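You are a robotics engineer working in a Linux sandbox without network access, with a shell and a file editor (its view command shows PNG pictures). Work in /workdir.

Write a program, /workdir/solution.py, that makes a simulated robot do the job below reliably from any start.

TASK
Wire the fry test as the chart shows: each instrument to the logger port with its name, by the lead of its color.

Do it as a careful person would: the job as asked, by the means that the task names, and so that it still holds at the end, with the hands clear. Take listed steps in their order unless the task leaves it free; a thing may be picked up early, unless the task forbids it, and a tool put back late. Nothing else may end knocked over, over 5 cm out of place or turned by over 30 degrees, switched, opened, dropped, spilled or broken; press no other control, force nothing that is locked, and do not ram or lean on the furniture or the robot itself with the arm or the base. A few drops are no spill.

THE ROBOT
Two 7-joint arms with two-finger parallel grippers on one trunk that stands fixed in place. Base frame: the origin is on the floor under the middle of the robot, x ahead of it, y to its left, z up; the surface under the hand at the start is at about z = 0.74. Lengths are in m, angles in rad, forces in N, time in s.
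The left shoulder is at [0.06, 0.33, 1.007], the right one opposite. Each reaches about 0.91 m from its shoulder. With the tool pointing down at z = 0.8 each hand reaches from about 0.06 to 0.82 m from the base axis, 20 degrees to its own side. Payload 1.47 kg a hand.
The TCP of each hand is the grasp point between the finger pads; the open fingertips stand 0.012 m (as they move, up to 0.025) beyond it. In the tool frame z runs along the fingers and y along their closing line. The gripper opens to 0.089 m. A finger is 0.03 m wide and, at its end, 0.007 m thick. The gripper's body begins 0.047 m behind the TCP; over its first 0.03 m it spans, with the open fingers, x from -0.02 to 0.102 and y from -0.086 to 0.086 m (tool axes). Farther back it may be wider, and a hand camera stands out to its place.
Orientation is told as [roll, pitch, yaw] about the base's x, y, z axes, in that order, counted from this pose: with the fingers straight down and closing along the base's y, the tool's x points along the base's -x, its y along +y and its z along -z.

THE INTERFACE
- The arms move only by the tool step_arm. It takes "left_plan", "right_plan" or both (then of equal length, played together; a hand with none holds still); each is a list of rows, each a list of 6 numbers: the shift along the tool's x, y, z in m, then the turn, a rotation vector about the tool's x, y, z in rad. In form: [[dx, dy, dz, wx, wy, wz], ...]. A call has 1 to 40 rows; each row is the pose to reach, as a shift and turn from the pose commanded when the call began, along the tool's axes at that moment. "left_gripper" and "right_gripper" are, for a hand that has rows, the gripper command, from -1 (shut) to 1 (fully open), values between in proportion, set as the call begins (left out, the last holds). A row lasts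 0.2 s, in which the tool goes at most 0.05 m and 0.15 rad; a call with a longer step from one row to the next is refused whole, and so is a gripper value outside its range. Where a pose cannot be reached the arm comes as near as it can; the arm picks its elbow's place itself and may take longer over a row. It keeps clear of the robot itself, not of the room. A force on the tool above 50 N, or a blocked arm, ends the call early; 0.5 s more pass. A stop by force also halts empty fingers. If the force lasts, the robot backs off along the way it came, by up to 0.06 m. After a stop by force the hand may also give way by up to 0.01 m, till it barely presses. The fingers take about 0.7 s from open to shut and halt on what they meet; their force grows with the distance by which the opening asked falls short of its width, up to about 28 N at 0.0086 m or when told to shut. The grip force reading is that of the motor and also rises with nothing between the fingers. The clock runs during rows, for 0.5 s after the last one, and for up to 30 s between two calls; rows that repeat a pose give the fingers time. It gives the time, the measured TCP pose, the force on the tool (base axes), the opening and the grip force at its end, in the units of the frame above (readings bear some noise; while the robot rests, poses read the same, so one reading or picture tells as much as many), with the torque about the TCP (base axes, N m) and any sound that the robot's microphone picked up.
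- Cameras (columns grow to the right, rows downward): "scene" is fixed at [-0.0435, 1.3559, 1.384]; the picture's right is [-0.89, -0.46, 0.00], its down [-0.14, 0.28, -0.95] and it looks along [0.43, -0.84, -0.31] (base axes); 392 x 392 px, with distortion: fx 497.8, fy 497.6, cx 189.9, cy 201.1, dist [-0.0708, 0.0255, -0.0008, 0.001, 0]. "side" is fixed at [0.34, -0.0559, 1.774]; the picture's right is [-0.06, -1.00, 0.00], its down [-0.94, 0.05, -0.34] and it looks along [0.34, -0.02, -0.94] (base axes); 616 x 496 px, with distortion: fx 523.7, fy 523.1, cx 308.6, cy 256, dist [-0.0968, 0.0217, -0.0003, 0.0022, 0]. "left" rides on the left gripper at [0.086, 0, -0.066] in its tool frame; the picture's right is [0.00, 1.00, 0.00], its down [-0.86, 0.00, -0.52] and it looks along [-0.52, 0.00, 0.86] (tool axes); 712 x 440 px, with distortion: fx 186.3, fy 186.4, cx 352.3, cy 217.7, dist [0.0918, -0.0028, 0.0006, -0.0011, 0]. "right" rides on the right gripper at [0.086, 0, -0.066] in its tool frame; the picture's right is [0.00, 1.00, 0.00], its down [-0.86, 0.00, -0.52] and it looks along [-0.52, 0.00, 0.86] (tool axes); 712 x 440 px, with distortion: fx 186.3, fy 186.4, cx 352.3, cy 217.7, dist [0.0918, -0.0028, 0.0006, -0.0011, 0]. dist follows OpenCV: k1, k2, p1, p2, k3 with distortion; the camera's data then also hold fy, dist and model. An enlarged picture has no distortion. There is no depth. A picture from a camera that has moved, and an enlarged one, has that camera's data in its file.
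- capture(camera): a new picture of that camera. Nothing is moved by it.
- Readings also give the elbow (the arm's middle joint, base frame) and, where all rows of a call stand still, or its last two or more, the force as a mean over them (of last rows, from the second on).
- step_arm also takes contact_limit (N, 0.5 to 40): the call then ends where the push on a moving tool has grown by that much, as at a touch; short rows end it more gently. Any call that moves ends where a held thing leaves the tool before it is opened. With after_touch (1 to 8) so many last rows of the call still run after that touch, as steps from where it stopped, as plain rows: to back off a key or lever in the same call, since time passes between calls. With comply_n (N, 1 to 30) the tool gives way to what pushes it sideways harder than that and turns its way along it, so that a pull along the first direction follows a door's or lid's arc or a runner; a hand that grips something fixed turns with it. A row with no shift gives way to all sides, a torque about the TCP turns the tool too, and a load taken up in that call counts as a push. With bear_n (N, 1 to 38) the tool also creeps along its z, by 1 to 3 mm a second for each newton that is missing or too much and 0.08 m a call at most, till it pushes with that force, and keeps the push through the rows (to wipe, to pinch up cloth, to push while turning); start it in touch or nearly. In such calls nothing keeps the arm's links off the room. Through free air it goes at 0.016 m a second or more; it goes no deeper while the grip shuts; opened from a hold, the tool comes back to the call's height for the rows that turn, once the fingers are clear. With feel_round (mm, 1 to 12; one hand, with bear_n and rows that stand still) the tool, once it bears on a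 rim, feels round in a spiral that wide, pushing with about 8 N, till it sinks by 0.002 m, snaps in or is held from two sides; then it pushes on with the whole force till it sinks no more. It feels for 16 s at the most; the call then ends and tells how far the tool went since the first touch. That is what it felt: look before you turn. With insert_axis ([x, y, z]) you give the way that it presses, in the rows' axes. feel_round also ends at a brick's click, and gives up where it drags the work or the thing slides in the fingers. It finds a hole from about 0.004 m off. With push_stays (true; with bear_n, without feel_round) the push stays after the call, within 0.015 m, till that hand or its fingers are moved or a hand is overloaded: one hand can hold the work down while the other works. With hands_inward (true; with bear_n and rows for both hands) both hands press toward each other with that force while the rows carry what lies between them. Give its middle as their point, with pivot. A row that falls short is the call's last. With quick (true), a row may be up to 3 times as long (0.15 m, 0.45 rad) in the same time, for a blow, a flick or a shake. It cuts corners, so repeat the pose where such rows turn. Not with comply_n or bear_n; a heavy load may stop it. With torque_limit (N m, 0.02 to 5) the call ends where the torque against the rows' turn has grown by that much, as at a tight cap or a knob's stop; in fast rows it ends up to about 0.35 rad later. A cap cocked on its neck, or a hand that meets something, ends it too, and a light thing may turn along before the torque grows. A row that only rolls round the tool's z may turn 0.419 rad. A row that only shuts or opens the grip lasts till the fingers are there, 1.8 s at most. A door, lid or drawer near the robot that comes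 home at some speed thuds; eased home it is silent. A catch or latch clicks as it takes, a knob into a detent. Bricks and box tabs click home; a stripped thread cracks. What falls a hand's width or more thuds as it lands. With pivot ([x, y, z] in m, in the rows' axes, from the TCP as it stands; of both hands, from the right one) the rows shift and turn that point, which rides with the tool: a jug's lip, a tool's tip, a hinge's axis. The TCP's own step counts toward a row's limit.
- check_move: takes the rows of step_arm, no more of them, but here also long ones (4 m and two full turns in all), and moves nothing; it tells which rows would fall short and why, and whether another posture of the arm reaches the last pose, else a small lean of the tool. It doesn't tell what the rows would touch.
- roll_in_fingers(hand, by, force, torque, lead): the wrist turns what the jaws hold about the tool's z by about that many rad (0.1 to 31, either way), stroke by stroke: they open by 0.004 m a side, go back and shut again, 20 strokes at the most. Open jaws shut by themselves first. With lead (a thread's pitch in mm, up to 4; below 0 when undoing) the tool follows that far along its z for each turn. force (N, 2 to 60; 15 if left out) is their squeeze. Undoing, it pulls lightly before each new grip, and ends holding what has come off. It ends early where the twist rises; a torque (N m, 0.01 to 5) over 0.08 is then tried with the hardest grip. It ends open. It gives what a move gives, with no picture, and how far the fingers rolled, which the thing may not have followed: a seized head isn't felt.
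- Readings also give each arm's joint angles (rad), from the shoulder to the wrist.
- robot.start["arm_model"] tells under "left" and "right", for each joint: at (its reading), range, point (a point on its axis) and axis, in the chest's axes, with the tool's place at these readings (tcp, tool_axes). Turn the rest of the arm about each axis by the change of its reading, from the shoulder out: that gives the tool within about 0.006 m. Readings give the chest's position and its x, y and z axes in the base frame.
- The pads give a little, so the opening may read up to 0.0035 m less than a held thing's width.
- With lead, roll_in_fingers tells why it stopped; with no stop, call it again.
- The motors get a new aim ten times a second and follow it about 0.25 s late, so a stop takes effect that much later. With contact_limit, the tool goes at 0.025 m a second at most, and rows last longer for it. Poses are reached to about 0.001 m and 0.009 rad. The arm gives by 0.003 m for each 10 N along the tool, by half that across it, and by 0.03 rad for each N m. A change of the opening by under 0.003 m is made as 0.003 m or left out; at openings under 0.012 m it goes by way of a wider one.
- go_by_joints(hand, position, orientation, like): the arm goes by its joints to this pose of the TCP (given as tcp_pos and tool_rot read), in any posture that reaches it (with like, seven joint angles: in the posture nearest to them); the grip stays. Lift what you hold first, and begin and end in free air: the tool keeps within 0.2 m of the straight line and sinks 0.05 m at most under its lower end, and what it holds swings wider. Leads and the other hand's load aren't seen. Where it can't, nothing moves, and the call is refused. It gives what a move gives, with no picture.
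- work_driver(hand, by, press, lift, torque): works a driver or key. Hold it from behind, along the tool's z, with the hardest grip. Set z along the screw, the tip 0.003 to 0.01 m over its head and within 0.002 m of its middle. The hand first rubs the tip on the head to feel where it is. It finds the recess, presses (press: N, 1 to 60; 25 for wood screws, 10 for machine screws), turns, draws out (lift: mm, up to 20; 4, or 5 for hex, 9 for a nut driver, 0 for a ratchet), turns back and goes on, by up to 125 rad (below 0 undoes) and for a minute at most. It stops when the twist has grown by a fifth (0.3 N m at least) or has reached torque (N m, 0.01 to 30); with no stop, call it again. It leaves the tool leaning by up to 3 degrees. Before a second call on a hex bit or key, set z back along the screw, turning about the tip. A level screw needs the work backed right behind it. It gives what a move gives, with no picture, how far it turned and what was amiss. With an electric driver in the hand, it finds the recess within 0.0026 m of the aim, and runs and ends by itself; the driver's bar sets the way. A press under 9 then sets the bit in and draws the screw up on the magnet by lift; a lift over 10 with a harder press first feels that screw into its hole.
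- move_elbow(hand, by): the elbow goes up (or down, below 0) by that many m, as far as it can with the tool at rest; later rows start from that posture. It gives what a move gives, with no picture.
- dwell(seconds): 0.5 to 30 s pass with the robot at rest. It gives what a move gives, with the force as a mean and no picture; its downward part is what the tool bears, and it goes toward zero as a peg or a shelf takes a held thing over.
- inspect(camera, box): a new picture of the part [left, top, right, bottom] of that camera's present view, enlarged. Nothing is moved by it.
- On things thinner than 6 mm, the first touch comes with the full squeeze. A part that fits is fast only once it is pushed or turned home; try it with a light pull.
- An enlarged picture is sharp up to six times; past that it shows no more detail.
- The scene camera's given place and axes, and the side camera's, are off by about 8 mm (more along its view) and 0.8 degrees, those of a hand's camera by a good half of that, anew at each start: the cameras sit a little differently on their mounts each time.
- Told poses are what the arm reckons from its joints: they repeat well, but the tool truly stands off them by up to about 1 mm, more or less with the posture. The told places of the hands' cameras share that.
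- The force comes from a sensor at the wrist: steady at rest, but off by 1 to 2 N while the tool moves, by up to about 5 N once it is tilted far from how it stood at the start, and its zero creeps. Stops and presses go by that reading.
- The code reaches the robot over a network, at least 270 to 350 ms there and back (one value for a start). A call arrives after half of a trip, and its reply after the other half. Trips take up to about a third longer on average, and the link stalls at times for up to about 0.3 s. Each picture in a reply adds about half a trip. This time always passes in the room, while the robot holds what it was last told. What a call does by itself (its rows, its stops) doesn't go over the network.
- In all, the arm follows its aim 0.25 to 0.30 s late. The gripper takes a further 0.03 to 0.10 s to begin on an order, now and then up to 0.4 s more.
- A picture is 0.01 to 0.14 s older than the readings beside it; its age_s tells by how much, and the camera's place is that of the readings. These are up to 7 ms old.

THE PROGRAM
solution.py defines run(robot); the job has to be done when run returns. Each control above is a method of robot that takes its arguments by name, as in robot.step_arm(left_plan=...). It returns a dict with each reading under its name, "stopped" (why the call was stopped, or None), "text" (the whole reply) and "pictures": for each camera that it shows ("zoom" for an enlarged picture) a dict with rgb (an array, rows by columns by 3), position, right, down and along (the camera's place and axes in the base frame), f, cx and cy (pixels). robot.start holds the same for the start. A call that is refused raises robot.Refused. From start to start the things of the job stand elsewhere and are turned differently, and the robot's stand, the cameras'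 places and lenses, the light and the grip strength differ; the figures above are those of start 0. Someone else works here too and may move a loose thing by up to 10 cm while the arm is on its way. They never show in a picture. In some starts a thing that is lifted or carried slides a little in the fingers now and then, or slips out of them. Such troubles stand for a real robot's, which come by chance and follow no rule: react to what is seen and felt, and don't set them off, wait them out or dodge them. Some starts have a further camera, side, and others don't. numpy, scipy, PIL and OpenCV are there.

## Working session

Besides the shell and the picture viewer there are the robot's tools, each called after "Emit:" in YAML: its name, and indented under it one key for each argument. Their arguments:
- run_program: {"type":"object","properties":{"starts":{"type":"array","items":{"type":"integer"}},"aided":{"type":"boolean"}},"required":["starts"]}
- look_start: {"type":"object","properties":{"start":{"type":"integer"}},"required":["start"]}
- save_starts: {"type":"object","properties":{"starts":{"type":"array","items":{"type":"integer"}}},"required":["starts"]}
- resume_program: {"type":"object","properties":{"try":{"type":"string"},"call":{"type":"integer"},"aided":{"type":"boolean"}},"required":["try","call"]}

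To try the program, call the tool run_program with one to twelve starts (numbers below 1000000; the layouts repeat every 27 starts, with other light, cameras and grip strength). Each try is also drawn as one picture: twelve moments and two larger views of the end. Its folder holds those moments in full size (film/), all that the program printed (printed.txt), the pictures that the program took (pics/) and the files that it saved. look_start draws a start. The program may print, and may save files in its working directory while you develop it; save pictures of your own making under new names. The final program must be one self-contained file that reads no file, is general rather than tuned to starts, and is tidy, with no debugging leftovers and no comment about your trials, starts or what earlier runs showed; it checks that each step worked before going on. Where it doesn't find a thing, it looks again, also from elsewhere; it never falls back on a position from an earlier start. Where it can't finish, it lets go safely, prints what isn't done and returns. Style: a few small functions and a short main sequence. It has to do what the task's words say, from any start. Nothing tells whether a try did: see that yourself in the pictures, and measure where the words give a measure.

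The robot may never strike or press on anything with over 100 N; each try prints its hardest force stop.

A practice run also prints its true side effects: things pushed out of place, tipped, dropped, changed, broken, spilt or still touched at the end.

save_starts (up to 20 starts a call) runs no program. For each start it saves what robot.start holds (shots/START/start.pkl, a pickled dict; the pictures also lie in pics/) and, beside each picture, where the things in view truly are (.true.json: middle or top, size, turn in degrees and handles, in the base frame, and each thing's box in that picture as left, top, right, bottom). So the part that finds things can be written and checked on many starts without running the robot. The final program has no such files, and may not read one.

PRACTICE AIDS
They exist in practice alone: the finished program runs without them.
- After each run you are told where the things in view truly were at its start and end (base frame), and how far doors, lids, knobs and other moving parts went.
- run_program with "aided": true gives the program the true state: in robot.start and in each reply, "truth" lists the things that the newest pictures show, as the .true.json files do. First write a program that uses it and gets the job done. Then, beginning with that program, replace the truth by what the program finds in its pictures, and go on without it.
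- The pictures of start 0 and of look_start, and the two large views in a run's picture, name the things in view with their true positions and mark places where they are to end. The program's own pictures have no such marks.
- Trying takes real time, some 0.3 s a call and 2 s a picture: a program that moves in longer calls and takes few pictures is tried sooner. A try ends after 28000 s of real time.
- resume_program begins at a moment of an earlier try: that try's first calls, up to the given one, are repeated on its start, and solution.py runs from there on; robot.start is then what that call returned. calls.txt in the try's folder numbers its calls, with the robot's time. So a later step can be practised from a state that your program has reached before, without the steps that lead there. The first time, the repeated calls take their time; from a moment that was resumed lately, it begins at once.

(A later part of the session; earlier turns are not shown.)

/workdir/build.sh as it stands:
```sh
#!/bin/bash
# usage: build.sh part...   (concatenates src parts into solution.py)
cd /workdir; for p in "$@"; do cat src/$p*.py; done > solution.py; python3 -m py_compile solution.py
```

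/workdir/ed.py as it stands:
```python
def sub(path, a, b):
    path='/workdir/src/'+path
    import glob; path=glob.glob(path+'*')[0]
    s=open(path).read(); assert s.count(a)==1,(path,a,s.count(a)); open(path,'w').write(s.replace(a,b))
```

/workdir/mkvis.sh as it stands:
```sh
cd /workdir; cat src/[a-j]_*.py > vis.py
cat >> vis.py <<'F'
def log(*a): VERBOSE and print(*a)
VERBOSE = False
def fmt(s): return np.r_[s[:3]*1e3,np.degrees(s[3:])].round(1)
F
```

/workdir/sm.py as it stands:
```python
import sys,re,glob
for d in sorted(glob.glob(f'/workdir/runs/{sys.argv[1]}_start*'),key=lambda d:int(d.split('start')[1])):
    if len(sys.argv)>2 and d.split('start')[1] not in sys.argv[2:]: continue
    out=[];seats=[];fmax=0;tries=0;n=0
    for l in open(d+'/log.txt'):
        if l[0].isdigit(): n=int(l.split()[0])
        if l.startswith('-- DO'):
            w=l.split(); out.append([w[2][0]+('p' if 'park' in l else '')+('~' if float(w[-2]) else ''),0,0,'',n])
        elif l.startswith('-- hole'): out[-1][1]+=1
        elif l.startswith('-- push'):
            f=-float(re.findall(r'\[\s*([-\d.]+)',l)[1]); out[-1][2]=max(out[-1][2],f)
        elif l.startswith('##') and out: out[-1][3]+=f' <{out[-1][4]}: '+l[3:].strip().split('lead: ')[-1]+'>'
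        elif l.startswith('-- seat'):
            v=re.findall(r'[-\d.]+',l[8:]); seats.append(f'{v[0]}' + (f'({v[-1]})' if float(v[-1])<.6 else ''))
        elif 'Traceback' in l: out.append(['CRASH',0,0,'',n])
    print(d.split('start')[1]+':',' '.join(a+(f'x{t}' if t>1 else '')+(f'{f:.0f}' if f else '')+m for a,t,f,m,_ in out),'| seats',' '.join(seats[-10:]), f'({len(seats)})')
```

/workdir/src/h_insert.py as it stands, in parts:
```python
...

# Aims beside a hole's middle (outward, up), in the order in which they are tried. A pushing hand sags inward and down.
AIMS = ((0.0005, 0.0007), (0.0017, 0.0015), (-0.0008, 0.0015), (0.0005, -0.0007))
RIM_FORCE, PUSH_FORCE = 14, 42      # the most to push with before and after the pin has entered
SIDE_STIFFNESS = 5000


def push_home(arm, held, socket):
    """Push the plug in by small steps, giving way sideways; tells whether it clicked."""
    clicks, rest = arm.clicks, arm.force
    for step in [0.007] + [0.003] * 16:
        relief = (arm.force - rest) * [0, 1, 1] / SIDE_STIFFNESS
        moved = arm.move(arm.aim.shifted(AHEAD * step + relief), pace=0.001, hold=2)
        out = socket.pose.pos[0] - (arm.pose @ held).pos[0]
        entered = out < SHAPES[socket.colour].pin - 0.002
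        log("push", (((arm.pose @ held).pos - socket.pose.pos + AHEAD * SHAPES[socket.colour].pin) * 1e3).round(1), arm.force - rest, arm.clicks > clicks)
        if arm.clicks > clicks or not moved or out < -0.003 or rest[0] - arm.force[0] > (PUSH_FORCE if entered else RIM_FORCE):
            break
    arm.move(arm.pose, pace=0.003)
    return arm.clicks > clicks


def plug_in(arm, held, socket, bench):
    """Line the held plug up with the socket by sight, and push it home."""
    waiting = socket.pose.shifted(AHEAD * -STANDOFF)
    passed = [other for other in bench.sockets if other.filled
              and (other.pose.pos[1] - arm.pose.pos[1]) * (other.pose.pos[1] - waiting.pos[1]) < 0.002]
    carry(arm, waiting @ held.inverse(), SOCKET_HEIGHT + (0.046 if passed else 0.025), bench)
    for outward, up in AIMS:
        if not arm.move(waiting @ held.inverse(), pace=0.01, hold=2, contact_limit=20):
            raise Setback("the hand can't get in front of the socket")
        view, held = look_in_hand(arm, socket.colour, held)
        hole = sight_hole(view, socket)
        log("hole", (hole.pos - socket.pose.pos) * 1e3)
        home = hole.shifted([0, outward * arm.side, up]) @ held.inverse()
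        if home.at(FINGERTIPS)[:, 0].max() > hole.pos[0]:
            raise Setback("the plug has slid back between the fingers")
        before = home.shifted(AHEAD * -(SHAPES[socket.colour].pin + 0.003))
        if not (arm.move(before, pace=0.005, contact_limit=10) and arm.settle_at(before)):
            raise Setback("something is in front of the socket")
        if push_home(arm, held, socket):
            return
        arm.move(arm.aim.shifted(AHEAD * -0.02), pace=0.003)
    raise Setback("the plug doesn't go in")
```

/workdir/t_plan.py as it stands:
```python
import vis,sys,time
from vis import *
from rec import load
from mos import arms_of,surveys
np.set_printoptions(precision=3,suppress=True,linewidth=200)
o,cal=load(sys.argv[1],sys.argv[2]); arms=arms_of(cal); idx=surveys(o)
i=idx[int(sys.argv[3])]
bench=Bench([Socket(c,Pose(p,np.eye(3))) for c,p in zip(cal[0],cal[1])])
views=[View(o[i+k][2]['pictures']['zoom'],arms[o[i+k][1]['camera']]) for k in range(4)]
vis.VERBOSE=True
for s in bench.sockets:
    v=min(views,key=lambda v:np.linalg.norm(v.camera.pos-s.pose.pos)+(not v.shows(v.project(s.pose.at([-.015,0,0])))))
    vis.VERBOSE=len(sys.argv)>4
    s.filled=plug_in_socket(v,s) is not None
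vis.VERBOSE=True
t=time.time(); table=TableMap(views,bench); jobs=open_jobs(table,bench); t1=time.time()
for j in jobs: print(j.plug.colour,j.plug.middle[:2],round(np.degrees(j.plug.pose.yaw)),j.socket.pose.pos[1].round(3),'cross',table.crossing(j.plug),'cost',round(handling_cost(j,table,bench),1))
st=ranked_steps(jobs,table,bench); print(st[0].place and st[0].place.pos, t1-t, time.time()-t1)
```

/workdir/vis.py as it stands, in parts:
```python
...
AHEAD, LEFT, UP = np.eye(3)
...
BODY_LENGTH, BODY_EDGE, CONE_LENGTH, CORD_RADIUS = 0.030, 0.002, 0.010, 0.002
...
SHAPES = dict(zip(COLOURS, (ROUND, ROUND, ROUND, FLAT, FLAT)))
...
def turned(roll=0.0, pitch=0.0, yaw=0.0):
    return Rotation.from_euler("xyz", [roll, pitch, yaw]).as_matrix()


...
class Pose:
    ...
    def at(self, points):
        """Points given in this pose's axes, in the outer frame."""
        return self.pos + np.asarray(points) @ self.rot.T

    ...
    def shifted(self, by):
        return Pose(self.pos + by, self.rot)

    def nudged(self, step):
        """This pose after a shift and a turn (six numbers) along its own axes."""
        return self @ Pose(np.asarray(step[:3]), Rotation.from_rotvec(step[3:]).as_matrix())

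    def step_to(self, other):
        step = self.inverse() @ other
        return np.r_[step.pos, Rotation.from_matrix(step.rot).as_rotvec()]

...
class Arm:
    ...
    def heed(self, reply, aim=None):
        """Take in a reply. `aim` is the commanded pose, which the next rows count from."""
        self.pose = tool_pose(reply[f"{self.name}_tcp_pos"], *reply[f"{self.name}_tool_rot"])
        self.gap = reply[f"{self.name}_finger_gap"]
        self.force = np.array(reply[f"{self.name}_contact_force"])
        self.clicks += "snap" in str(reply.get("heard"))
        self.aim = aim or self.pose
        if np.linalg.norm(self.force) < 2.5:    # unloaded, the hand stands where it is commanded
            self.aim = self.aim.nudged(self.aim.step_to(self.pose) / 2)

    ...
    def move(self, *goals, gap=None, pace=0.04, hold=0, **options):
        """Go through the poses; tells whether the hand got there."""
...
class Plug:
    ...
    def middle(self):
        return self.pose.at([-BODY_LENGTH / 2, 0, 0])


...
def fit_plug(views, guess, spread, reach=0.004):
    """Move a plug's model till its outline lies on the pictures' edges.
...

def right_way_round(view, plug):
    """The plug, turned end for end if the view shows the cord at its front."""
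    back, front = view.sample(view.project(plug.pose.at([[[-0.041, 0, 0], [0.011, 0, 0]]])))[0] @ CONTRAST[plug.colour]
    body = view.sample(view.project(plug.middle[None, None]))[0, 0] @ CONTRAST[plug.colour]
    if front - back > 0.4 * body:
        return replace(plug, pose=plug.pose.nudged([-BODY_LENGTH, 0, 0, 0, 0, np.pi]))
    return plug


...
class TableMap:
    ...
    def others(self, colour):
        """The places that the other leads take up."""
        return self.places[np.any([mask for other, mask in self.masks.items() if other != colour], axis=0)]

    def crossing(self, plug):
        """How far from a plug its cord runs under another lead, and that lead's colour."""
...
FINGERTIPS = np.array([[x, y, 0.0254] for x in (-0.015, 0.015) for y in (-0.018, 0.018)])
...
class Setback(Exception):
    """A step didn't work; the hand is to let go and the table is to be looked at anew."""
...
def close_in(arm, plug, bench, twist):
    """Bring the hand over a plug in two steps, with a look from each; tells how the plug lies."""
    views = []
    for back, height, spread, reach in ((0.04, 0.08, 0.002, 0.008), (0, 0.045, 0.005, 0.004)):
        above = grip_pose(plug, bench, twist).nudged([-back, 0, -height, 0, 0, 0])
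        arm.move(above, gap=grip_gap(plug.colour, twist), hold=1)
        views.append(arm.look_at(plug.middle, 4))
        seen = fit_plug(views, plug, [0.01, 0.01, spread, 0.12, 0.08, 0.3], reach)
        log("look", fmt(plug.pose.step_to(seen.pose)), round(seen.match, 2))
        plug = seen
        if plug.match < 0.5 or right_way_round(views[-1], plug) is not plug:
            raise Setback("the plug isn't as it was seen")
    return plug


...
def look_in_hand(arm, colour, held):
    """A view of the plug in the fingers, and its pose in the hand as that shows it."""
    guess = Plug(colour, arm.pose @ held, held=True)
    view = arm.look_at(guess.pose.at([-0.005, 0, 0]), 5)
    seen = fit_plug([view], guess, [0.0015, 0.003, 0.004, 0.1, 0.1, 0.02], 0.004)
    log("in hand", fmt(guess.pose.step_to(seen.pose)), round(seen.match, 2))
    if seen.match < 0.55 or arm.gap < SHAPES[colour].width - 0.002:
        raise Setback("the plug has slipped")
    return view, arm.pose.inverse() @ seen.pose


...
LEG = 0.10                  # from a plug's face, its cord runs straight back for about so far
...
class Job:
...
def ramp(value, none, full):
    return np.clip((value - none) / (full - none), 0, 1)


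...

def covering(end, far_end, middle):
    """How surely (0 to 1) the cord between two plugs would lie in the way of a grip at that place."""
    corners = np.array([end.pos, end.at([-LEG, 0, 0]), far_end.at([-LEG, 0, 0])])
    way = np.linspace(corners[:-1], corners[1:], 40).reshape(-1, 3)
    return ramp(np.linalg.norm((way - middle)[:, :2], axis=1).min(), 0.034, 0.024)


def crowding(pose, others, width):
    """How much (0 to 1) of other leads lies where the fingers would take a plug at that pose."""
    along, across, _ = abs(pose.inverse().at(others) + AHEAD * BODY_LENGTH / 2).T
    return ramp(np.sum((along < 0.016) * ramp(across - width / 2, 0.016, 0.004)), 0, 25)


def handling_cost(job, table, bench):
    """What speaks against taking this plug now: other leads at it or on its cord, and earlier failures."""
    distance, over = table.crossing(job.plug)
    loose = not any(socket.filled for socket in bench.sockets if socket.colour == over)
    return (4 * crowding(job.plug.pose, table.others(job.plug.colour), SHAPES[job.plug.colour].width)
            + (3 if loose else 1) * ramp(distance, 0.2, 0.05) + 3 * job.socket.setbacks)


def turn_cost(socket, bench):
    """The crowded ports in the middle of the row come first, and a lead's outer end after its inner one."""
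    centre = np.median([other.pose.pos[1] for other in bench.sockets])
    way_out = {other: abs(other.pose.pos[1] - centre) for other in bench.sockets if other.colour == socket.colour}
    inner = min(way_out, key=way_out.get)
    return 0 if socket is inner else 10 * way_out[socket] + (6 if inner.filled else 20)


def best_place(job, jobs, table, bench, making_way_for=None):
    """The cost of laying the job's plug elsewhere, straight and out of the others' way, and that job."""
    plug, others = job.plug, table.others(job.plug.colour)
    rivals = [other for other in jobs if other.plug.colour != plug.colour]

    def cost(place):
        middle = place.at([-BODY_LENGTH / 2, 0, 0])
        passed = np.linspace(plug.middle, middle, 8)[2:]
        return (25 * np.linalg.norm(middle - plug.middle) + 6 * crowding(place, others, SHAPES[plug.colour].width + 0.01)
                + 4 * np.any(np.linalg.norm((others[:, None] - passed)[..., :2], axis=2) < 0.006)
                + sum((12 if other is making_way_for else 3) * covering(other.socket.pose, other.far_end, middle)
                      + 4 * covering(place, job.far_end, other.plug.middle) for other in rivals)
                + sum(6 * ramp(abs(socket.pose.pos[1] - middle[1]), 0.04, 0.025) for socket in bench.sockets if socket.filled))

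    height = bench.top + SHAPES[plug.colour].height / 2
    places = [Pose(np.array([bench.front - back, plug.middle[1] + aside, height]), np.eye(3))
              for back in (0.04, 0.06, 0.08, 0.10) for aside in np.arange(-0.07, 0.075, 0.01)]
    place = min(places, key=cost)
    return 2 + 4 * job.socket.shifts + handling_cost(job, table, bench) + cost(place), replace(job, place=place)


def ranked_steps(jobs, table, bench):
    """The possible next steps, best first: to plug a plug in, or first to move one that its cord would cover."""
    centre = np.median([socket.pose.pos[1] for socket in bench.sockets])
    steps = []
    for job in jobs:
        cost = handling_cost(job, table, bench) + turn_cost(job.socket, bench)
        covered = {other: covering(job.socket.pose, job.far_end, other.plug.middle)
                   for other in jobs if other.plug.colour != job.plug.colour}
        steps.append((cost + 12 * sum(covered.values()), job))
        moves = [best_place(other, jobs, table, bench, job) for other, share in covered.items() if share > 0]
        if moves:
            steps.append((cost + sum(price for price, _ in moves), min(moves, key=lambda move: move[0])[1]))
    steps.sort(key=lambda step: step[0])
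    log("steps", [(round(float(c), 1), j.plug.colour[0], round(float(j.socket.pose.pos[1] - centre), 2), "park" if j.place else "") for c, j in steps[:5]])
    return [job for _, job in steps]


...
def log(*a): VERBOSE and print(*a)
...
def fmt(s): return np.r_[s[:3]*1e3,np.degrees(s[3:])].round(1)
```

View /workdir/v/a.png

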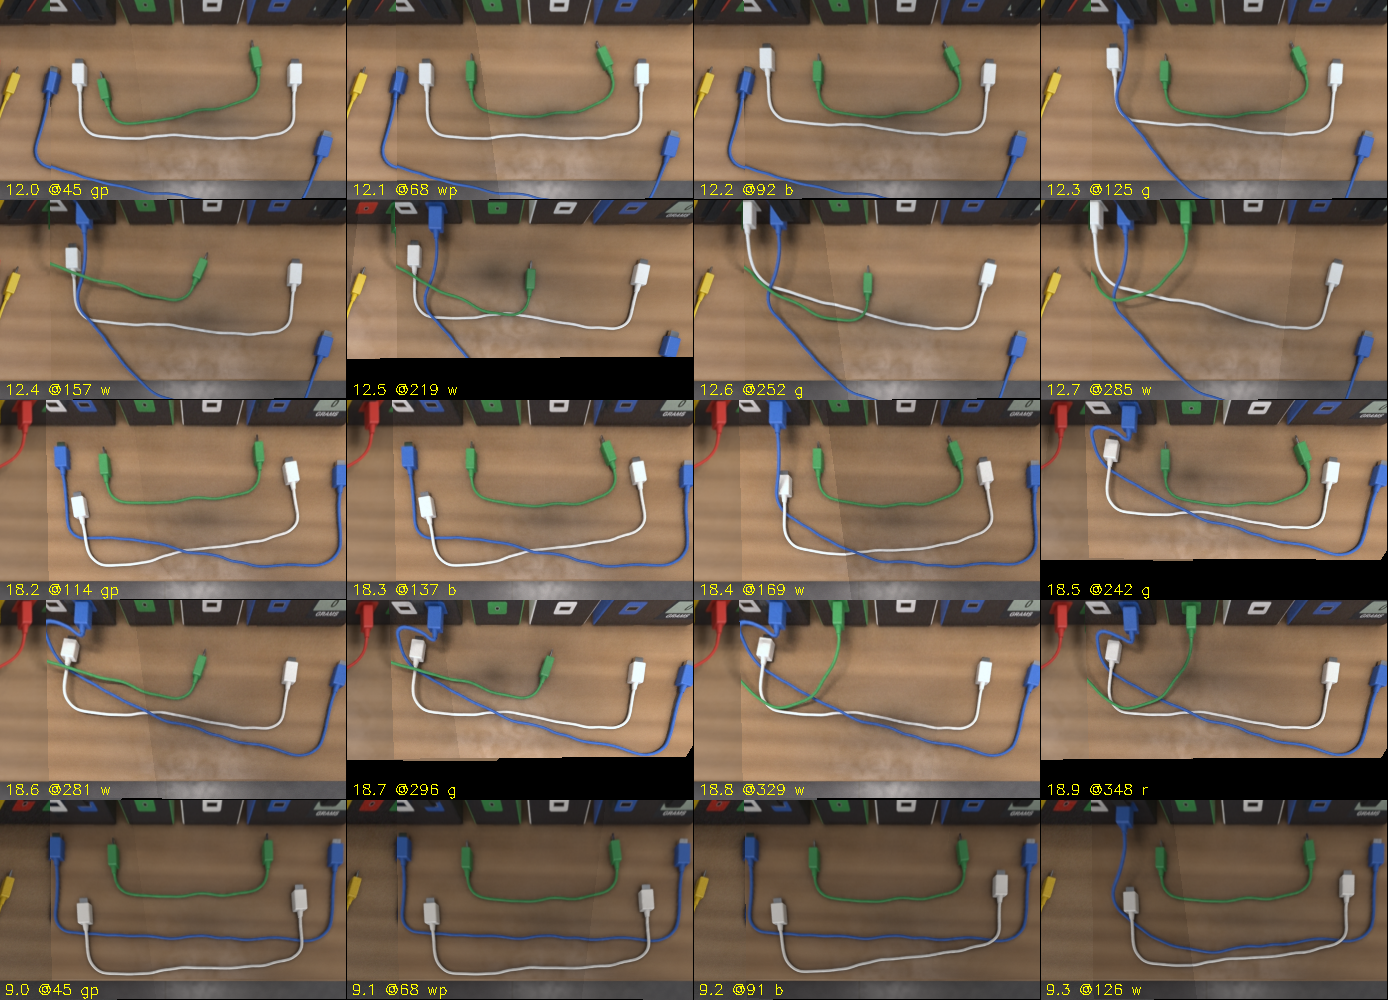

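```bash
cd /workdir && python3 - <<'E'
from ed import sub
sub('d_','''        self.clicks +=''','''        self.torque = np.array(reply[f"{self.name}_wrist_torque"])
        self.clicks +=''')
sub('e_','''def right_way_round(''','''def fit_lying(views, guess, reach):
    """The best fit of a loose plug from a few starts along it; flat on the table unless a tilt fits clearly better."""
    level = Pose(guess.middle, turned(yaw=guess.pose.yaw)).nudged([BODY_LENGTH / 2, 0, 0, 0, 0, 0])
    flat, tilted = (max((fit_plug(views, replace(guess, pose=pose.nudged([along, 0, 0, 0, 0, 0])), spread, reach)
                         for along in (0, -0.006, 0.006)), key=lambda plug: plug.match)
                    for pose, spread in ((level, [0.01, 0.01, 0.001, 0.04, 0.015, 0.3]),
                                         (guess.pose, [0.01, 0.01, 0.006, 0.15, 0.12, 0.3])))
    return tilted if tilted.match > flat.match + 0.08 else flat


def right_way_round(''')
sub('g_','''    for back, height, spread, reach in ((0.04, 0.08, 0.002, 0.008), (0, 0.045, 0.005, 0.004)):''','''    for back, height, reach in ((0.04, 0.08, 0.007), (0, 0.045, 0.004)):''')
sub('g_','''fit_plug(views, plug, [0.01, 0.01, spread, 0.12, 0.08, 0.3], reach)''','''fit_lying(views, plug, reach)''')
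sub('g_','''    seen = fit_plug([view], guess, [0.0015, 0.003, 0.004, 0.1, 0.1, 0.02], 0.004)
''','''    # Along the line of sight the picture tells little, so only a clear slide along the fingers is believed.
    kept, slid = (fit_plug([view], guess, [along, 0.003, 0.004, 0.1, 0.1, 0.02], 0.004) for along in (0.0003, 0.003))
    seen = slid if np.linalg.norm(slid.middle - kept.middle) > 0.0035 or slid.match > kept.match + 0.1 else kept
    log("slid", fmt(guess.pose.step_to(slid.pose)), round(slid.match, 2))
''')
s=open('src/h_insert.py').read()
a=s.index('# Aims beside'); b=s.index('def plug_in(')
s=s[:a]+'''# Aims beside a hole's middle (outward, up), in the order in which they are tried. A pushing hand sags inward and down.
AIMS = ((0.0004, 0.0005), (0.0015, 0.0017), (-0.0008, 0.0017), (0.0004, -0.0009))
RIM_FORCE, PUSH_FORCE = 14, 42      # the most to push with before and after the pin has entered
SIDE_GIVE = np.array([0, 1 / 5000, 1 / 3500])       # m for each N across the push
TURN_GIVE = 0.08                                    # rad for each N m about the hole


def push_home(arm, held, socket):
    """Push the plug in by small steps, giving way to what would wedge it; tells whether it clicked."""
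    pin, hole = SHAPES[socket.colour].pin, socket.pose.at([0.004, 0, 0])
    clicks, rest_force, rest_torque = arm.clicks, arm.force, arm.torque
    force, moment, out = np.zeros(3), np.zeros(3), np.inf
    for step in [0.007] + [0.0025] * 20:
        clicked, was_out = arm.clicks > clicks, out
        give = Rotation.from_rotvec(np.clip(moment * TURN_GIVE, -0.02, 0.02)).as_matrix()
        moved = arm.move(Pose(hole + AHEAD * step + force * SIDE_GIVE, give) @ arm.aim.shifted(-hole), pace=0.001, hold=2)
        force = arm.force - rest_force
        moment = arm.torque - rest_torque + np.cross(arm.pose.pos - hole, force)
        out = socket.pose.pos[0] - (arm.pose @ held).pos[0]
        log("push", (((arm.pose @ held).pos - socket.pose.pos + AHEAD * pin) * 1e3).round(1), force, moment.round(2), arm.clicks > clicks and not clicked)
        on_rim = out > pin - 0.003 and was_out - out < 0.0005
        at_panel = arm.pose.at(FINGERTIPS)[:, 0].max() > socket.pose.pos[0]
        if clicked or at_panel or not moved or -force[0] > (RIM_FORCE if on_rim else PUSH_FORCE):
            break
    arm.move(arm.pose, pace=0.003)
    return arm.clicks > clicks


'''+s[b:]
open('src/h_insert.py','w').write(s)
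sub('h_','''            return
        arm.move(arm.aim.shifted(AHEAD * -0.02), pace=0.003)
    raise''','''            return
        at_panel = arm.pose.at(FINGERTIPS)[:, 0].max() > hole.pos[0] - 0.001
        arm.move(arm.aim.shifted(AHEAD * -0.02), pace=0.003)
        if at_panel:
            raise Setback("the fingers reach the instrument before the plug is home")
    raise''')
sub('i_','''def covering(end, far_end, middle):
    """How surely (0 to 1) the cord between two plugs would lie in the way of a grip at that place."""
    corners = np.array([end.pos, end.at([-LEG, 0, 0]), far_end.at([-LEG, 0, 0])])
    way = np.linspace(corners[:-1], corners[1:], 40).reshape(-1, 3)
''','''def covering(job, goal, middle):
    """How surely (0 to 1) the cord would lie in the way of a grip at that place, with the job's plug at the goal.

    A lead that is stretched on the way may cut its corner.
    """
    stretch = np.linalg.norm(goal.pos - job.far_end.pos) - np.linalg.norm(job.plug.pose.pos - job.far_end.pos)
    bends = goal.at(np.outer([LEG, LEG * (1 - 0.5 * ramp(stretch, 0, 0.1))], -AHEAD))
    way = np.r_[np.linspace(goal.pos, bends[0], 20), np.linspace(bends, job.far_end.at([-LEG, 0, 0]), 50).reshape(-1, 3)]
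''')
sub('i_','''def handling_cost(job, table, bench):
    """What speaks against taking this plug now: other leads at it or on its cord, and earlier failures."""
    distance, over = table.crossing(job.plug)
    loose = not any(socket.filled for socket in bench.sockets if socket.colour == over)
    return (4 * crowding(job.plug.pose, table.others(job.plug.colour), SHAPES[job.plug.colour].width)
            + (3 if loose else 1) * ramp(distance, 0.2, 0.05) + 3 * job.socket.setbacks)
''','''def handling_cost(job, table, bench):
    """What speaks against moving this plug now: other leads at it or on its cord, and earlier failures."""
    distance, over = table.crossing(job.plug)
    loose = not any(socket.filled for socket in bench.sockets if socket.colour == over)
    travel = min(np.linalg.norm((job.place or job.socket.pose).pos - job.plug.pose.pos), 0.08)
    return (4 * crowding(job.plug.pose, table.others(job.plug.colour), SHAPES[job.plug.colour].width)
            + (80 if loose else 20) * travel * ramp(distance, 0.22, 0.08) + 3 * job.socket.setbacks)
''')
sub('i_','''def turn_cost(socket, bench):
    """The crowded ports in the middle of the row come first, and a lead's outer end after its inner one."""
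    centre = np.median([other.pose.pos[1] for other in bench.sockets])
    way_out = {other: abs(other.pose.pos[1] - centre) for other in bench.sockets if other.colour == socket.colour}
    inner = min(way_out, key=way_out.get)
    return 0 if socket is inner else 10 * way_out[socket] + (6 if inner.filled else 20)
''','''def turn_cost(job, bench):
    """The crowded ports in the middle of the row come first, beginning with the plugs that cross the fewest others."""
    centre = np.median([socket.pose.pos[1] for socket in bench.sockets])
    way_out = {socket: abs(socket.pose.pos[1] - centre) for socket in bench.sockets if socket.colour == job.plug.colour}
    inner = min(way_out, key=way_out.get)
    if job.socket is inner:
        return 60 * min(abs(inner.pose.pos[1] - job.plug.middle[1]), 0.12)
    return 10 * way_out[job.socket] + (10 if inner.filled else 25)
''')
sub('i_','''                + sum((12 if other is making_way_for else 3) * covering(other.socket.pose, other.far_end, middle)
                      + 4 * covering(place, job.far_end, other.plug.middle) for other in rivals)
                + sum(6 * ramp(abs(socket.pose.pos[1] - middle[1]), 0.04, 0.025) for socket in bench.sockets if socket.filled))''',
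'''                + sum((12 if other is making_way_for else 1) * covering(other, other.socket.pose, middle)
                      + 4 * covering(job, place, other.plug.middle) for other in rivals)
                + sum(6 * ramp(abs(socket.pose.pos[1] - middle[1]), 0.036, 0.024) for socket in bench.sockets if socket.filled))''')
sub('i_','np.arange(-0.07, 0.075, 0.01)','np.arange(-0.072, 0.075, 0.006)')
sub('i_','''    return 2 + 4 * job.socket.shifts + handling_cost(job, table, bench) + cost(place), replace(job, place=place)''','''    job = replace(job, place=place)
    return 2 + 4 * job.socket.shifts + handling_cost(job, table, bench) + cost(place), job''')
sub('i_','turn_cost(job.socket, bench)','turn_cost(job, bench)')
sub('i_','covering(job.socket.pose, job.far_end, other.plug.middle)','covering(job, job.socket.pose, other.plug.middle)')
E
sh mkvis.sh; for s in 8 9 10 11 12 13 16 18; do python3 t_plan.py 010 $s 2 | tail -2; done; ./build.sh a_ b_ c_ d_ e_ f_ g_ h_ i_ j_ z_
```

```text
steps [(4.6, 'y', 0.11, 'park'), (6.3, 'r', 0.19, 'park'), (13.3, 'r', 0.06, ''), (15.5, 'y', 0.11, ''), (15.7, 'g', 0.02, 'park')]
[0.656 0.197 0.747] 2.09720516204834 1.6275477409362793
steps [(11.9, 'g', 0.02, 'park'), (13.5, 'w', -0.02, ''), (14.4, 'b', -0.06, 'park'), (14.6, 'y', 0.11, 'park'), (14.7, 'r', 0.06, 'park')]
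[ 0.676 -0.103  0.747] 2.1962244510650635 1.619109869003296
steps [(3.7, 'r', 0.06, ''), (6.5, 'r', 0.06, 'park'), (9.0, 'y', 0.11, 'park'), (12.6, 'b', -0.06, 'park'), (13.2, 'y', 0.11, '')]
None 2.2249867916107178 2.0195236206054688
steps [(4.9, 'g', 0.02, 'park'), (5.7, 'r', 0.06, ''), (6.9, 'y', 0.1, ''), (13.3, 'w', -0.02, 'park'), (13.9, 'w', -0.02, '')]
[ 0.676 -0.002  0.747] 2.100896120071411 0.8304638862609863
steps [(7.7, 'g', 0.02, 'park'), (11.5, 'g', 0.02, 'park'), (13.7, 'r', 0.06, ''), (15.8, 'r', 0.06, 'park'), (16.4, 'y', 0.11, 'park')]
[ 0.676 -0.1    0.747] 2.250147581100464 1.5442376136779785
steps [(0.3, 'w', -0.02, ''), (4.4, 'r', 0.06, 'park'), (11.7, 'y', 0.11, 'park'), (14.0, 'y', 0.11, ''), (14.6, 'g', 0.02, 'park')]
None 2.1883187294006348 0.9893953800201416
steps [(4.9, 'g', 0.02, 'park'), (5.8, 'r', 0.06, 'park'), (10.3, 'y', 0.11, 'park'), (13.2, 'w', -0.02, ''), (14.2, 'y', 0.11, '')]
[ 0.655 -0.156  0.747] 2.2684125900268555 1.7605085372924805
steps [(6.7, 'y', 0.11, ''), (9.5, 'g', 0.02, 'park'), (10.4, 'y', 0.11, 'park'), (13.6, 'b', -0.06, 'park'), (16.9, 'r', 0.06, '')]
None 2.1949288845062256 1.729795217514038
```

Emit:
run_program:
  starts: [0,1,2,3,4,5,6,7,12,18]

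```text
start 0: the program ran to its end; ended at 1334 s after 839 calls; force stops 0; side effects: none; picture: runs/011_start0/film.png
truly, at the start (base frame, m): yellow lead middle [0.542, 0.11, 0.744]; yellow plug middle [0.665, 0.235, 0.747], turned -106.0 degrees; yellow plug middle [0.577, -0.062, 0.747], turned -106.0 degrees; red lead middle [0.596, 0.222, 0.743]; red plug middle [0.682, 0.309, 0.746], turned -109.0 degrees; red plug middle [0.612, 0.101, 0.746], turned -109.0 degrees; green lead middle [0.588, -0.235, 0.743]; green plug middle [0.651, -0.125, 0.746], turned -95.0 degrees; green plug middle [0.631, -0.354, 0.746], turned -95.0 degrees; white lead middle [0.566, -0.24, 0.743]; white plug middle [0.65, -0.081, 0.745], turned -92.0 degrees; white plug middle [0.641, -0.403, 0.745], turned -92.0 degrees; blue lead middle [0.506, -0.214, 0.741]; blue plug middle [0.652, -0.031, 0.745], turned -102.0 degrees; blue plug middle [0.568, -0.441, 0.745], turned -102.0 degrees
truly, at the end (base frame, m): yellow lead middle [0.621, 0.137, 0.764]; yellow plug middle [0.661, 0.107, 0.757], turned 140.0 degrees; yellow plug middle [0.703, 0.054, 0.776], turned -90.0 degrees; red lead middle [0.622, 0.072, 0.759]; red plug middle [0.703, 0.135, 0.776], turned -91.0 degrees; red plug middle [0.703, 0.012, 0.776], turned -89.0 degrees; green lead middle [0.623, -0.111, 0.768]; green plug middle [0.703, -0.03, 0.776], turned -91.0 degrees; green plug middle [0.703, -0.195, 0.776], turned -90.0 degrees; white lead middle [0.591, -0.177, 0.758]; white plug middle [0.7, -0.072, 0.776], turned -90.0 degrees; white plug middle [0.7, -0.285, 0.777], turned -90.0 degrees; blue lead middle [0.556, -0.239, 0.753]; blue plug middle [0.7, -0.114, 0.776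], turned -90.0 degrees; blue plug middle [0.7, -0.375, 0.776], turned -90.0 degrees

start 1: the program ran to its end; ended at 858 s after 484 calls; force stops 0; side effects: none; picture: runs/011_start1/film.png
truly, at the start (base frame, m): yellow lead middle [0.565, 0.258, 0.743]; yellow plug middle [0.624, 0.423, 0.746], turned -82.0 degrees; yellow plug middle [0.669, 0.116, 0.746], turned -82.0 degrees; red lead middle [0.649, 0.338, 0.743]; red plug middle [0.745, 0.414, 0.746], turned -116.0 degrees; red plug middle [0.65, 0.215, 0.746], turned -116.0 degrees; green lead middle [0.605, -0.16, 0.743]; green plug middle [0.664, -0.048, 0.746], turned -92.0 degrees; green plug middle [0.654, -0.278, 0.746], turned -92.0 degrees; white lead middle [0.535, -0.154, 0.743]; white plug middle [0.626, 0.001, 0.745], turned -94.0 degrees; white plug middle [0.602, -0.32, 0.745], turned -94.0 degrees; blue lead middle [0.524, -0.142, 0.743]; blue plug middle [0.646, 0.059, 0.745], turned -94.0 degrees; blue plug middle [0.617, -0.358, 0.745], turned -94.0 degrees
truly, at the end (base frame, m): yellow lead middle [0.588, 0.235, 0.757]; yellow plug middle [0.703, 0.32, 0.776], turned -90.0 degrees; yellow plug middle [0.703, 0.154, 0.776], turned -90.0 degrees; red lead middle [0.621, 0.171, 0.764]; red plug middle [0.702, 0.235, 0.776], turned -91.0 degrees; red plug middle [0.703, 0.112, 0.776], turned -89.0 degrees; green lead middle [0.624, -0.01, 0.766]; green plug middle [0.703, 0.07, 0.776], turned -91.0 degrees; green plug middle [0.703, -0.095, 0.776], turned -90.0 degrees; white lead middle [0.591, -0.08, 0.758]; white plug middle [0.7, 0.028, 0.776], turned -91.0 degrees; white plug middle [0.7, -0.185, 0.777], turned -90.0 degrees; blue lead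 middle [0.556, -0.15, 0.754]; blue plug middle [0.7, -0.014, 0.776], turned -91.0 degrees; blue plug middle [0.7, -0.275, 0.777], turned -90.0 degrees; wiring chart middle [0.979, 0.117, 0.873], turned -84.0 degrees

start 2: the program ran to its end; ended at 807 s after 437 calls; force stops 0; side effects: none; picture: runs/011_start2/film.png
truly, at the start (base frame, m): yellow lead middle [0.502, 0.224, 0.743]; yellow plug middle [0.606, 0.365, 0.746], turned -98.0 degrees; yellow plug middle [0.561, 0.058, 0.746], turned -98.0 degrees; red lead middle [0.568, 0.186, 0.743]; red plug middle [0.611, 0.301, 0.746], turned -85.0 degrees; red plug middle [0.632, 0.082, 0.746], turned -85.0 degrees; green lead middle [0.567, -0.183, 0.744]; green plug middle [0.624, -0.072, 0.746], turned -93.0 degrees; green plug middle [0.625, -0.288, 0.747], turned -80.0 degrees; white lead middle [0.568, -0.185, 0.744]; white plug middle [0.637, -0.033, 0.745], turned -95.0 degrees; white plug middle [0.656, -0.353, 0.745], turned -98.0 degrees; blue lead middle [0.467, -0.195, 0.705]; blue plug middle [0.561, 0.014, 0.747], turned -84.0 degrees; blue plug middle [0.566, -0.4, 0.747], turned -95.0 degrees
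truly, at the end (base frame, m): yellow lead middle [0.589, 0.183, 0.757]; yellow plug middle [0.703, 0.27, 0.776], turned -90.0 degrees; yellow plug middle [0.703, 0.104, 0.776], turned -90.0 degrees; red lead middle [0.629, 0.139, 0.761]; red plug middle [0.703, 0.185, 0.776], turned -90.0 degrees; red plug middle [0.703, 0.062, 0.776], turned -89.0 degrees; green lead middle [0.628, -0.071, 0.765]; green plug middle [0.703, 0.02, 0.776], turned -91.0 degrees; green plug middle [0.703, -0.145, 0.776], turned -90.0 degrees; white lead middle [0.607, -0.152, 0.759]; white plug middle [0.7, -0.022, 0.776], turned -90.0 degrees; white plug middle [0.7, -0.235, 0.777], turned -90.0 degrees; blue lead middle [0.556, -0.192, 0.754]; blue plug middle [0.7, -0.064, 0.776], turned -91.0 degrees; blue plug middle [0.7, -0.325, 0.777], turned -90.0 degrees

start 3: the program ran to its end; ended at 843 s after 489 calls; force stops 0; side effects: none; picture: runs/011_start3/film.png
truly, at the start (base frame, m): yellow lead middle [0.516, 0.172, 0.743]; yellow plug middle [0.585, 0.333, 0.746], turned -85.0 degrees; yellow plug middle [0.61, 0.024, 0.746], turned -85.0 degrees; red lead middle [0.609, 0.207, 0.743]; red plug middle [0.687, 0.302, 0.746], turned -103.0 degrees; red plug middle [0.637, 0.088, 0.746], turned -103.0 degrees; green lead middle [0.549, -0.185, 0.745]; green plug middle [0.576, -0.062, 0.747], turned -79.0 degrees; green plug middle [0.628, -0.285, 0.747], turned -77.0 degrees; white lead middle [0.588, -0.26, 0.743]; white plug middle [0.671, -0.101, 0.745], turned -91.0 degrees; white plug middle [0.664, -0.423, 0.745], turned -91.0 degrees; blue lead middle [0.532, -0.241, 0.743]; blue plug middle [0.665, -0.048, 0.745], turned -96.0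 degrees; blue plug middle [0.62, -0.463, 0.745], turned -96.0 degrees
truly, at the end (base frame, m): yellow lead middle [0.589, 0.135, 0.756]; yellow plug middle [0.703, 0.22, 0.776], turned -91.0 degrees; yellow plug middle [0.703, 0.054, 0.776], turned -90.0 degrees; red lead middle [0.621, 0.072, 0.763]; red plug middle [0.703, 0.135, 0.776], turned -90.0 degrees; red plug middle [0.703, 0.012, 0.776], turned -90.0 degrees; green lead middle [0.624, -0.111, 0.765]; green plug middle [0.703, -0.03, 0.776], turned -91.0 degrees; green plug middle [0.703, -0.195, 0.776], turned -89.0 degrees; white lead middle [0.594, -0.191, 0.76]; white plug middle [0.7, -0.072, 0.776], turned -91.0 degrees; white plug middle [0.7, -0.285, 0.777], turned -90.0 degrees; blue lead middle [0.558, -0.24, 0.754]; blue plug middle [0.7, -0.114, 0.776], turned -91.0 degrees; blue plug middle [0.7, -0.375, 0.776], turned -90.0 degrees

start 4: the program ran to its end; ended at 1020 s after 588 calls; force stops 0; side effects: none; picture: runs/011_start4/film.png
truly, at the start (base frame, m): yellow lead middle [0.581, 0.27, 0.745]; yellow plug middle [0.705, 0.415, 0.746], turned -105.0 degrees; yellow plug middle [0.626, 0.115, 0.746], turned -105.0 degrees; red lead middle [0.556, 0.277, 0.743]; red plug middle [0.617, 0.383, 0.746], turned -94.0 degrees; red plug middle [0.602, 0.164, 0.746], turned -94.0 degrees; green lead middle [0.561, -0.157, 0.743]; green plug middle [0.61, -0.04, 0.746], turned -88.0 degrees; green plug middle [0.62, -0.27, 0.746], turned -88.0 degrees; white lead middle [0.524, -0.149, 0.744]; white plug middle [0.633, 0.004, 0.745], turned -93.0 degrees; white plug middle [0.568, -0.311, 0.746], turned -94.0 degrees; blue lead middle [0.525, -0.167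, 0.743]; blue plug middle [0.607, 0.05, 0.745], turned -83.0 degrees; blue plug middle [0.654, -0.365, 0.745], turned -84.0 degrees
truly, at the end (base frame, m): yellow lead middle [0.6, 0.197, 0.758]; yellow plug middle [0.703, 0.32, 0.776], turned -90.0 degrees; yellow plug middle [0.703, 0.154, 0.776], turned -89.0 degrees; red lead middle [0.641, 0.195, 0.764]; red plug middle [0.703, 0.235, 0.777], turned -90.0 degrees; red plug middle [0.703, 0.112, 0.776], turned -90.0 degrees; green lead middle [0.624, -0.011, 0.766]; green plug middle [0.703, 0.07, 0.776], turned -91.0 degrees; green plug middle [0.703, -0.095, 0.776], turned -90.0 degrees; white lead middle [0.592, -0.083, 0.757]; white plug middle [0.7, 0.028, 0.776], turned -90.0 degrees; white plug middle [0.7, -0.185, 0.776], turned -90.0 degrees; blue lead middle [0.557, -0.152, 0.753]; blue plug middle [0.7, -0.014, 0.776], turned -90.0 degrees; blue plug middle [0.7, -0.275, 0.776], turned -90.0 degrees

start 5: the program ran to its end; ended at 867 s after 484 calls; force stops 0; side effects: none; picture: runs/011_start5/film.png
truly, at the start (base frame, m): yellow lead middle [0.546, 0.141, 0.743]; yellow plug middle [0.582, 0.313, 0.746], turned -74.0 degrees; yellow plug middle [0.668, 0.015, 0.746], turned -74.0 degrees; red lead middle [0.602, 0.22, 0.743]; red plug middle [0.666, 0.325, 0.746], turned -96.0 degrees; red plug middle [0.644, 0.106, 0.746], turned -96.0 degrees; green lead middle [0.588, -0.264, 0.743]; green plug middle [0.616, -0.14, 0.746], turned -78.0 degrees; green plug middle [0.665, -0.365, 0.746], turned -78.0 degrees; white lead middle [0.566, -0.259, 0.743]; white plug middle [0.633, -0.092, 0.745], turned -86.0 degrees; white plug middle [0.658, -0.413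, 0.745], turned -86.0 degrees; blue lead middle [0.527, -0.241, 0.743]; blue plug middle [0.632, -0.031, 0.745], turned -89.0 degrees; blue plug middle [0.636, -0.449, 0.745], turned -89.0 degrees
truly, at the end (base frame, m): yellow lead middle [0.588, 0.136, 0.757]; yellow plug middle [0.702, 0.22, 0.776], turned -91.0 degrees; yellow plug middle [0.703, 0.054, 0.776], turned -90.0 degrees; red lead middle [0.621, 0.071, 0.764]; red plug middle [0.702, 0.135, 0.776], turned -91.0 degrees; red plug middle [0.703, 0.012, 0.776], turned -89.0 degrees; green lead middle [0.624, -0.11, 0.766]; green plug middle [0.703, -0.03, 0.776], turned -91.0 degrees; green plug middle [0.703, -0.195, 0.776], turned -90.0 degrees; white lead middle [0.591, -0.181, 0.758]; white plug middle [0.7, -0.072, 0.776], turned -91.0 degrees; white plug middle [0.7, -0.285, 0.777], turned -90.0 degrees; blue lead middle [0.557, -0.25, 0.754]; blue plug middle [0.7, -0.113, 0.776], turned -91.0 degrees; blue plug middle [0.7, -0.375, 0.777], turned -90.0 degrees

start 6: the program ran to its end; ended at 912 s after 516 calls; force stops 0; side effects: none; picture: runs/011_start6/film.png
truly, at the start (base frame, m): yellow lead middle [0.583, 0.267, 0.743]; yellow plug middle [0.663, 0.424, 0.746], turned -89.0 degrees; yellow plug middle [0.668, 0.114, 0.746], turned -89.0 degrees; red lead middle [0.537, 0.207, 0.743]; red plug middle [0.599, 0.313, 0.747], turned -94.0 degrees; red plug middle [0.583, 0.093, 0.746], turned -94.0 degrees; green lead middle [0.559, -0.144, 0.743]; green plug middle [0.619, -0.032, 0.746], turned -93.0 degrees; green plug middle [0.607, -0.262, 0.746], turned -93.0 degrees; white lead middle [0.54, -0.133, 0.743]; white plug middle [0.648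, 0.011, 0.745], turned -101.0 degrees; white plug middle [0.589, -0.306, 0.745], turned -101.0 degrees; blue lead middle [0.501, -0.159, 0.743]; blue plug middle [0.607, 0.051, 0.745], turned -90.0 degrees; blue plug middle [0.61, -0.367, 0.745], turned -90.0 degrees
truly, at the end (base frame, m): yellow lead middle [0.589, 0.234, 0.757]; yellow plug middle [0.703, 0.32, 0.776], turned -90.0 degrees; yellow plug middle [0.703, 0.154, 0.776], turned -90.0 degrees; red lead middle [0.621, 0.171, 0.764]; red plug middle [0.703, 0.235, 0.776], turned -91.0 degrees; red plug middle [0.703, 0.112, 0.776], turned -89.0 degrees; green lead middle [0.624, -0.011, 0.767]; green plug middle [0.703, 0.07, 0.776], turned -91.0 degrees; green plug middle [0.703, -0.095, 0.776], turned -90.0 degrees; white lead middle [0.591, -0.078, 0.757]; white plug middle [0.7, 0.028, 0.776], turned -91.0 degrees; white plug middle [0.7, -0.185, 0.777], turned -90.0 degrees; blue lead middle [0.556, -0.149, 0.753]; blue plug middle [0.7, -0.014, 0.776], turned -91.0 degrees; blue plug middle [0.7, -0.275, 0.777], turned -90.0 degrees

start 7: the program ran to its end; ended at 880 s after 505 calls; force stops 0; side effects: none; picture: runs/011_start7/film.png
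truly, at the start (base frame, m): yellow lead middle [0.551, 0.343, 0.743]; yellow plug middle [0.659, 0.481, 0.746], turned -100.0 degrees; yellow plug middle [0.604, 0.176, 0.746], turned -100.0 degrees; red lead middle [0.591, 0.322, 0.743]; red plug middle [0.641, 0.434, 0.746], turned -88.0 degrees; red plug middle [0.648, 0.214, 0.746], turned -88.0 degrees; green lead middle [0.596, -0.114, 0.743]; green plug middle [0.644, 0.004, 0.746], turned -87.0 degrees; green plug middle [0.656, -0.226, 0.746], turned -87.0 degrees; white lead middle [0.562, -0.125, 0.743]; white plug middle [0.606, 0.049, 0.745], turned -78.0 degrees; white plug middle [0.672, -0.266, 0.745], turned -78.0 degrees; blue lead middle [0.478, -0.093, 0.708]; blue plug middle [0.564, 0.119, 0.747], turned -81.0 degrees; blue plug middle [0.585, -0.294, 0.747], turned -92.0 degrees
truly, at the end (base frame, m): yellow lead middle [0.588, 0.285, 0.757]; yellow plug middle [0.703, 0.37, 0.777], turned -90.0 degrees; yellow plug middle [0.703, 0.204, 0.776], turned -90.0 degrees; red lead middle [0.621, 0.221, 0.764]; red plug middle [0.702, 0.285, 0.776], turned -91.0 degrees; red plug middle [0.703, 0.162, 0.776], turned -89.0 degrees; green lead middle [0.624, 0.039, 0.767]; green plug middle [0.703, 0.12, 0.776], turned -91.0 degrees; green plug middle [0.703, -0.045, 0.776], turned -89.0 degrees; white lead middle [0.591, -0.028, 0.758]; white plug middle [0.7, 0.078, 0.776], turned -91.0 degrees; white plug middle [0.7, -0.135, 0.777], turned -90.0 degrees; blue lead middle [0.556, -0.098, 0.753]; blue plug middle [0.7, 0.037, 0.776], turned -92.0 degrees; blue plug middle [0.7, -0.225, 0.777], turned -89.0 degrees

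start 12: the program ran to its end; ended at 814 s after 469 calls; force stops 0; side effects: none; picture: runs/011_start12/film.png
truly, at the start (base frame, m): yellow lead middle [0.608, 0.235, 0.743]; yellow plug middle [0.739, 0.351, 0.746], turned -111.0 degrees; yellow plug middle [0.625, 0.064, 0.746], turned -110.0 degrees; red lead middle [0.597, 0.211, 0.744]; red plug middle [0.652, 0.318, 0.747], turned -95.0 degrees; red plug middle [0.646, 0.092, 0.746], turned -101.0 degrees; green lead middle [0.587, -0.2, 0.743]; green plug middle [0.617, -0.076, 0.746], turned -78.0 degrees; green plug middle [0.663, -0.302, 0.746], turned -78.0 degrees; white lead middle [0.558, -0.2, 0.743]; white plug middle [0.638, -0.039, 0.745], turned -90.0 degrees; white plug middle [0.638, -0.361, 0.745], turned -90.0 degrees; blue lead middle [0.476, -0.175, 0.726]; blue plug middle [0.626, 0.003, 0.745], turned -103.0 degrees; blue plug middle [0.531, -0.404, 0.746], turned -105.0 degrees
truly, at the end (base frame, m): yellow lead middle [0.589, 0.184, 0.758]; yellow plug middle [0.703, 0.27, 0.776], turned -90.0 degrees; yellow plug middle [0.703, 0.104, 0.776], turned -89.0 degrees; red lead middle [0.626, 0.137, 0.762]; red plug middle [0.703, 0.185, 0.776], turned -90.0 degrees; red plug middle [0.703, 0.062, 0.776], turned -90.0 degrees; green lead middle [0.624, -0.061, 0.768]; green plug middle [0.703, 0.02, 0.776], turned -91.0 degrees; green plug middle [0.703, -0.145, 0.776], turned -89.0 degrees; white lead middle [0.591, -0.127, 0.758]; white plug middle [0.7, -0.022, 0.776], turned -91.0 degrees; white plug middle [0.7, -0.235, 0.777], turned -90.0 degrees; blue lead middle [0.555, -0.19, 0.754]; blue plug middle [0.7, -0.064, 0.776], turned -91.0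 degrees; blue plug middle [0.7, -0.325, 0.777], turned -91.0 degrees

start 18: the program ran to its end; ended at 791 s after 452 calls; force stops 0; side effects: none; picture: runs/011_start18/film.png
truly, at the start (base frame, m): yellow lead middle [0.579, 0.208, 0.743]; yellow plug middle [0.675, 0.36, 0.746], turned -88.0 degrees; yellow plug middle [0.657, 0.05, 0.746], turned -93.0 degrees; red lead middle [0.569, 0.167, 0.744]; red plug middle [0.664, 0.238, 0.746], turned -120.0 degrees; red plug middle [0.575, 0.046, 0.746], turned -112.0 degrees; green lead middle [0.609, -0.196, 0.743]; green plug middle [0.654, -0.078, 0.746], turned -85.0 degrees; green plug middle [0.672, -0.307, 0.746], turned -85.0 degrees; white lead middle [0.537, -0.211, 0.743]; white plug middle [0.59, -0.04, 0.746], turned -80.0 degrees; white plug middle [0.642, -0.356, 0.745], turned -80.0 degrees; blue lead middle [0.542, -0.229, 0.743]; blue plug middle [0.664, -0.013, 0.745], turned -88.0 degrees; blue plug middle [0.637, -0.43, 0.745], turned -90.0 degrees
truly, at the end (base frame, m): yellow lead middle [0.589, 0.184, 0.757]; yellow plug middle [0.703, 0.27, 0.777], turned -90.0 degrees; yellow plug middle [0.703, 0.104, 0.776], turned -90.0 degrees; red lead middle [0.621, 0.121, 0.764]; red plug middle [0.703, 0.185, 0.776], turned -91.0 degrees; red plug middle [0.703, 0.062, 0.776], turned -89.0 degrees; green lead middle [0.624, -0.061, 0.764]; green plug middle [0.703, 0.02, 0.776], turned -91.0 degrees; green plug middle [0.703, -0.145, 0.776], turned -90.0 degrees; white lead middle [0.596, -0.138, 0.754]; white plug middle [0.699, -0.021, 0.775], turned -93.0 degrees; white plug middle [0.7, -0.235, 0.776], turned -90.0 degrees; blue lead middle [0.608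, -0.159, 0.761]; blue plug middle [0.7, -0.063, 0.776], turned -92.0 degrees; blue plug middle [0.7, -0.325, 0.776], turned -90.0 degrees
```

```bash
cd /workdir && python3 sm.py 011 | cut -c1-900 && python3 mos.py 011 L 0:0-19
```

```text
0: w22 r17 y13 gp b11 g23 g16 w20 b15 r21 <354: Not done: 1 of the yellow lead's two plugs not plugged in.> | seats 0.8 0.3 0.8 0.2 0.1 0.3 0.1 -0. -0. 4.(0.19) (120)
1: y24 bp w20 b15 g26 yp r28 r13 g26 w16 y24 b20 | seats -0.1 -0.3 0.3 -0.4 -0.4 -0. 0.2 0.1 0.2 0.6 (10)
2: r20 y14 gp w18 b19 g18 r16 y14 g20 w13 b21 | seats 0.6 0.6 1.3 0.6 0.8 0.4 0.4 0.8 0.5 1. (10)
3: y16 yp r12 wp b16 g20 gp w22 r16 g28 w15 y15 b16 | seats 0.6 0.3 0.5 0. -0.2 0.2 0.7 1.1 0.9 0.9 (10)
4: gp bp w16 wp b13 g19 g18 w17 b17 rp rp rp rp y23 r16 y20 r20 | seats 0.3 0.2 0.6 0.1 -0. 0.6 0.6 0.4 0.6 0.7 (10)
5: y18 gp wx220 b18 g28 yp r18 g20 r20 w24 y18 b15 | seats 0.3 0.3 0.6 0.1 -0.2 0.3 0.3 0.1 -0.5 -0.9 (10)
6: yp gp bp w16 b18 g15 rp y22 r19 g21 r19 w20 y24 b20 | seats 1. 0.2 0.8 0.2 -0.1 0.4 0.1 0.5 0.3 0.6 (10)
7: rp y19 r17 gp bp w16 bx233 g23 g27 r18 w20 y22 b19 | seats 0.2 0.1 0.3 -0.5 -0.5 0.4 0.2 0.5 0.2 1.2 (10)
12: gp bp w25 b17 g15 g15 w19 b27 r15 y23 r20 y31 | seats 0.1 0.1 0.4 0. -0.6 0.4 0.7 0.9 0.8 0.6 (10)
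18: y22 r21 gp b22 w22 g21 g19 r31 y23 w14 b20 | seats 0.3 -0.2 0.1 -0.9 -1.7 -0.2 -0.1 -0. 0.3 0.8 (10)
```

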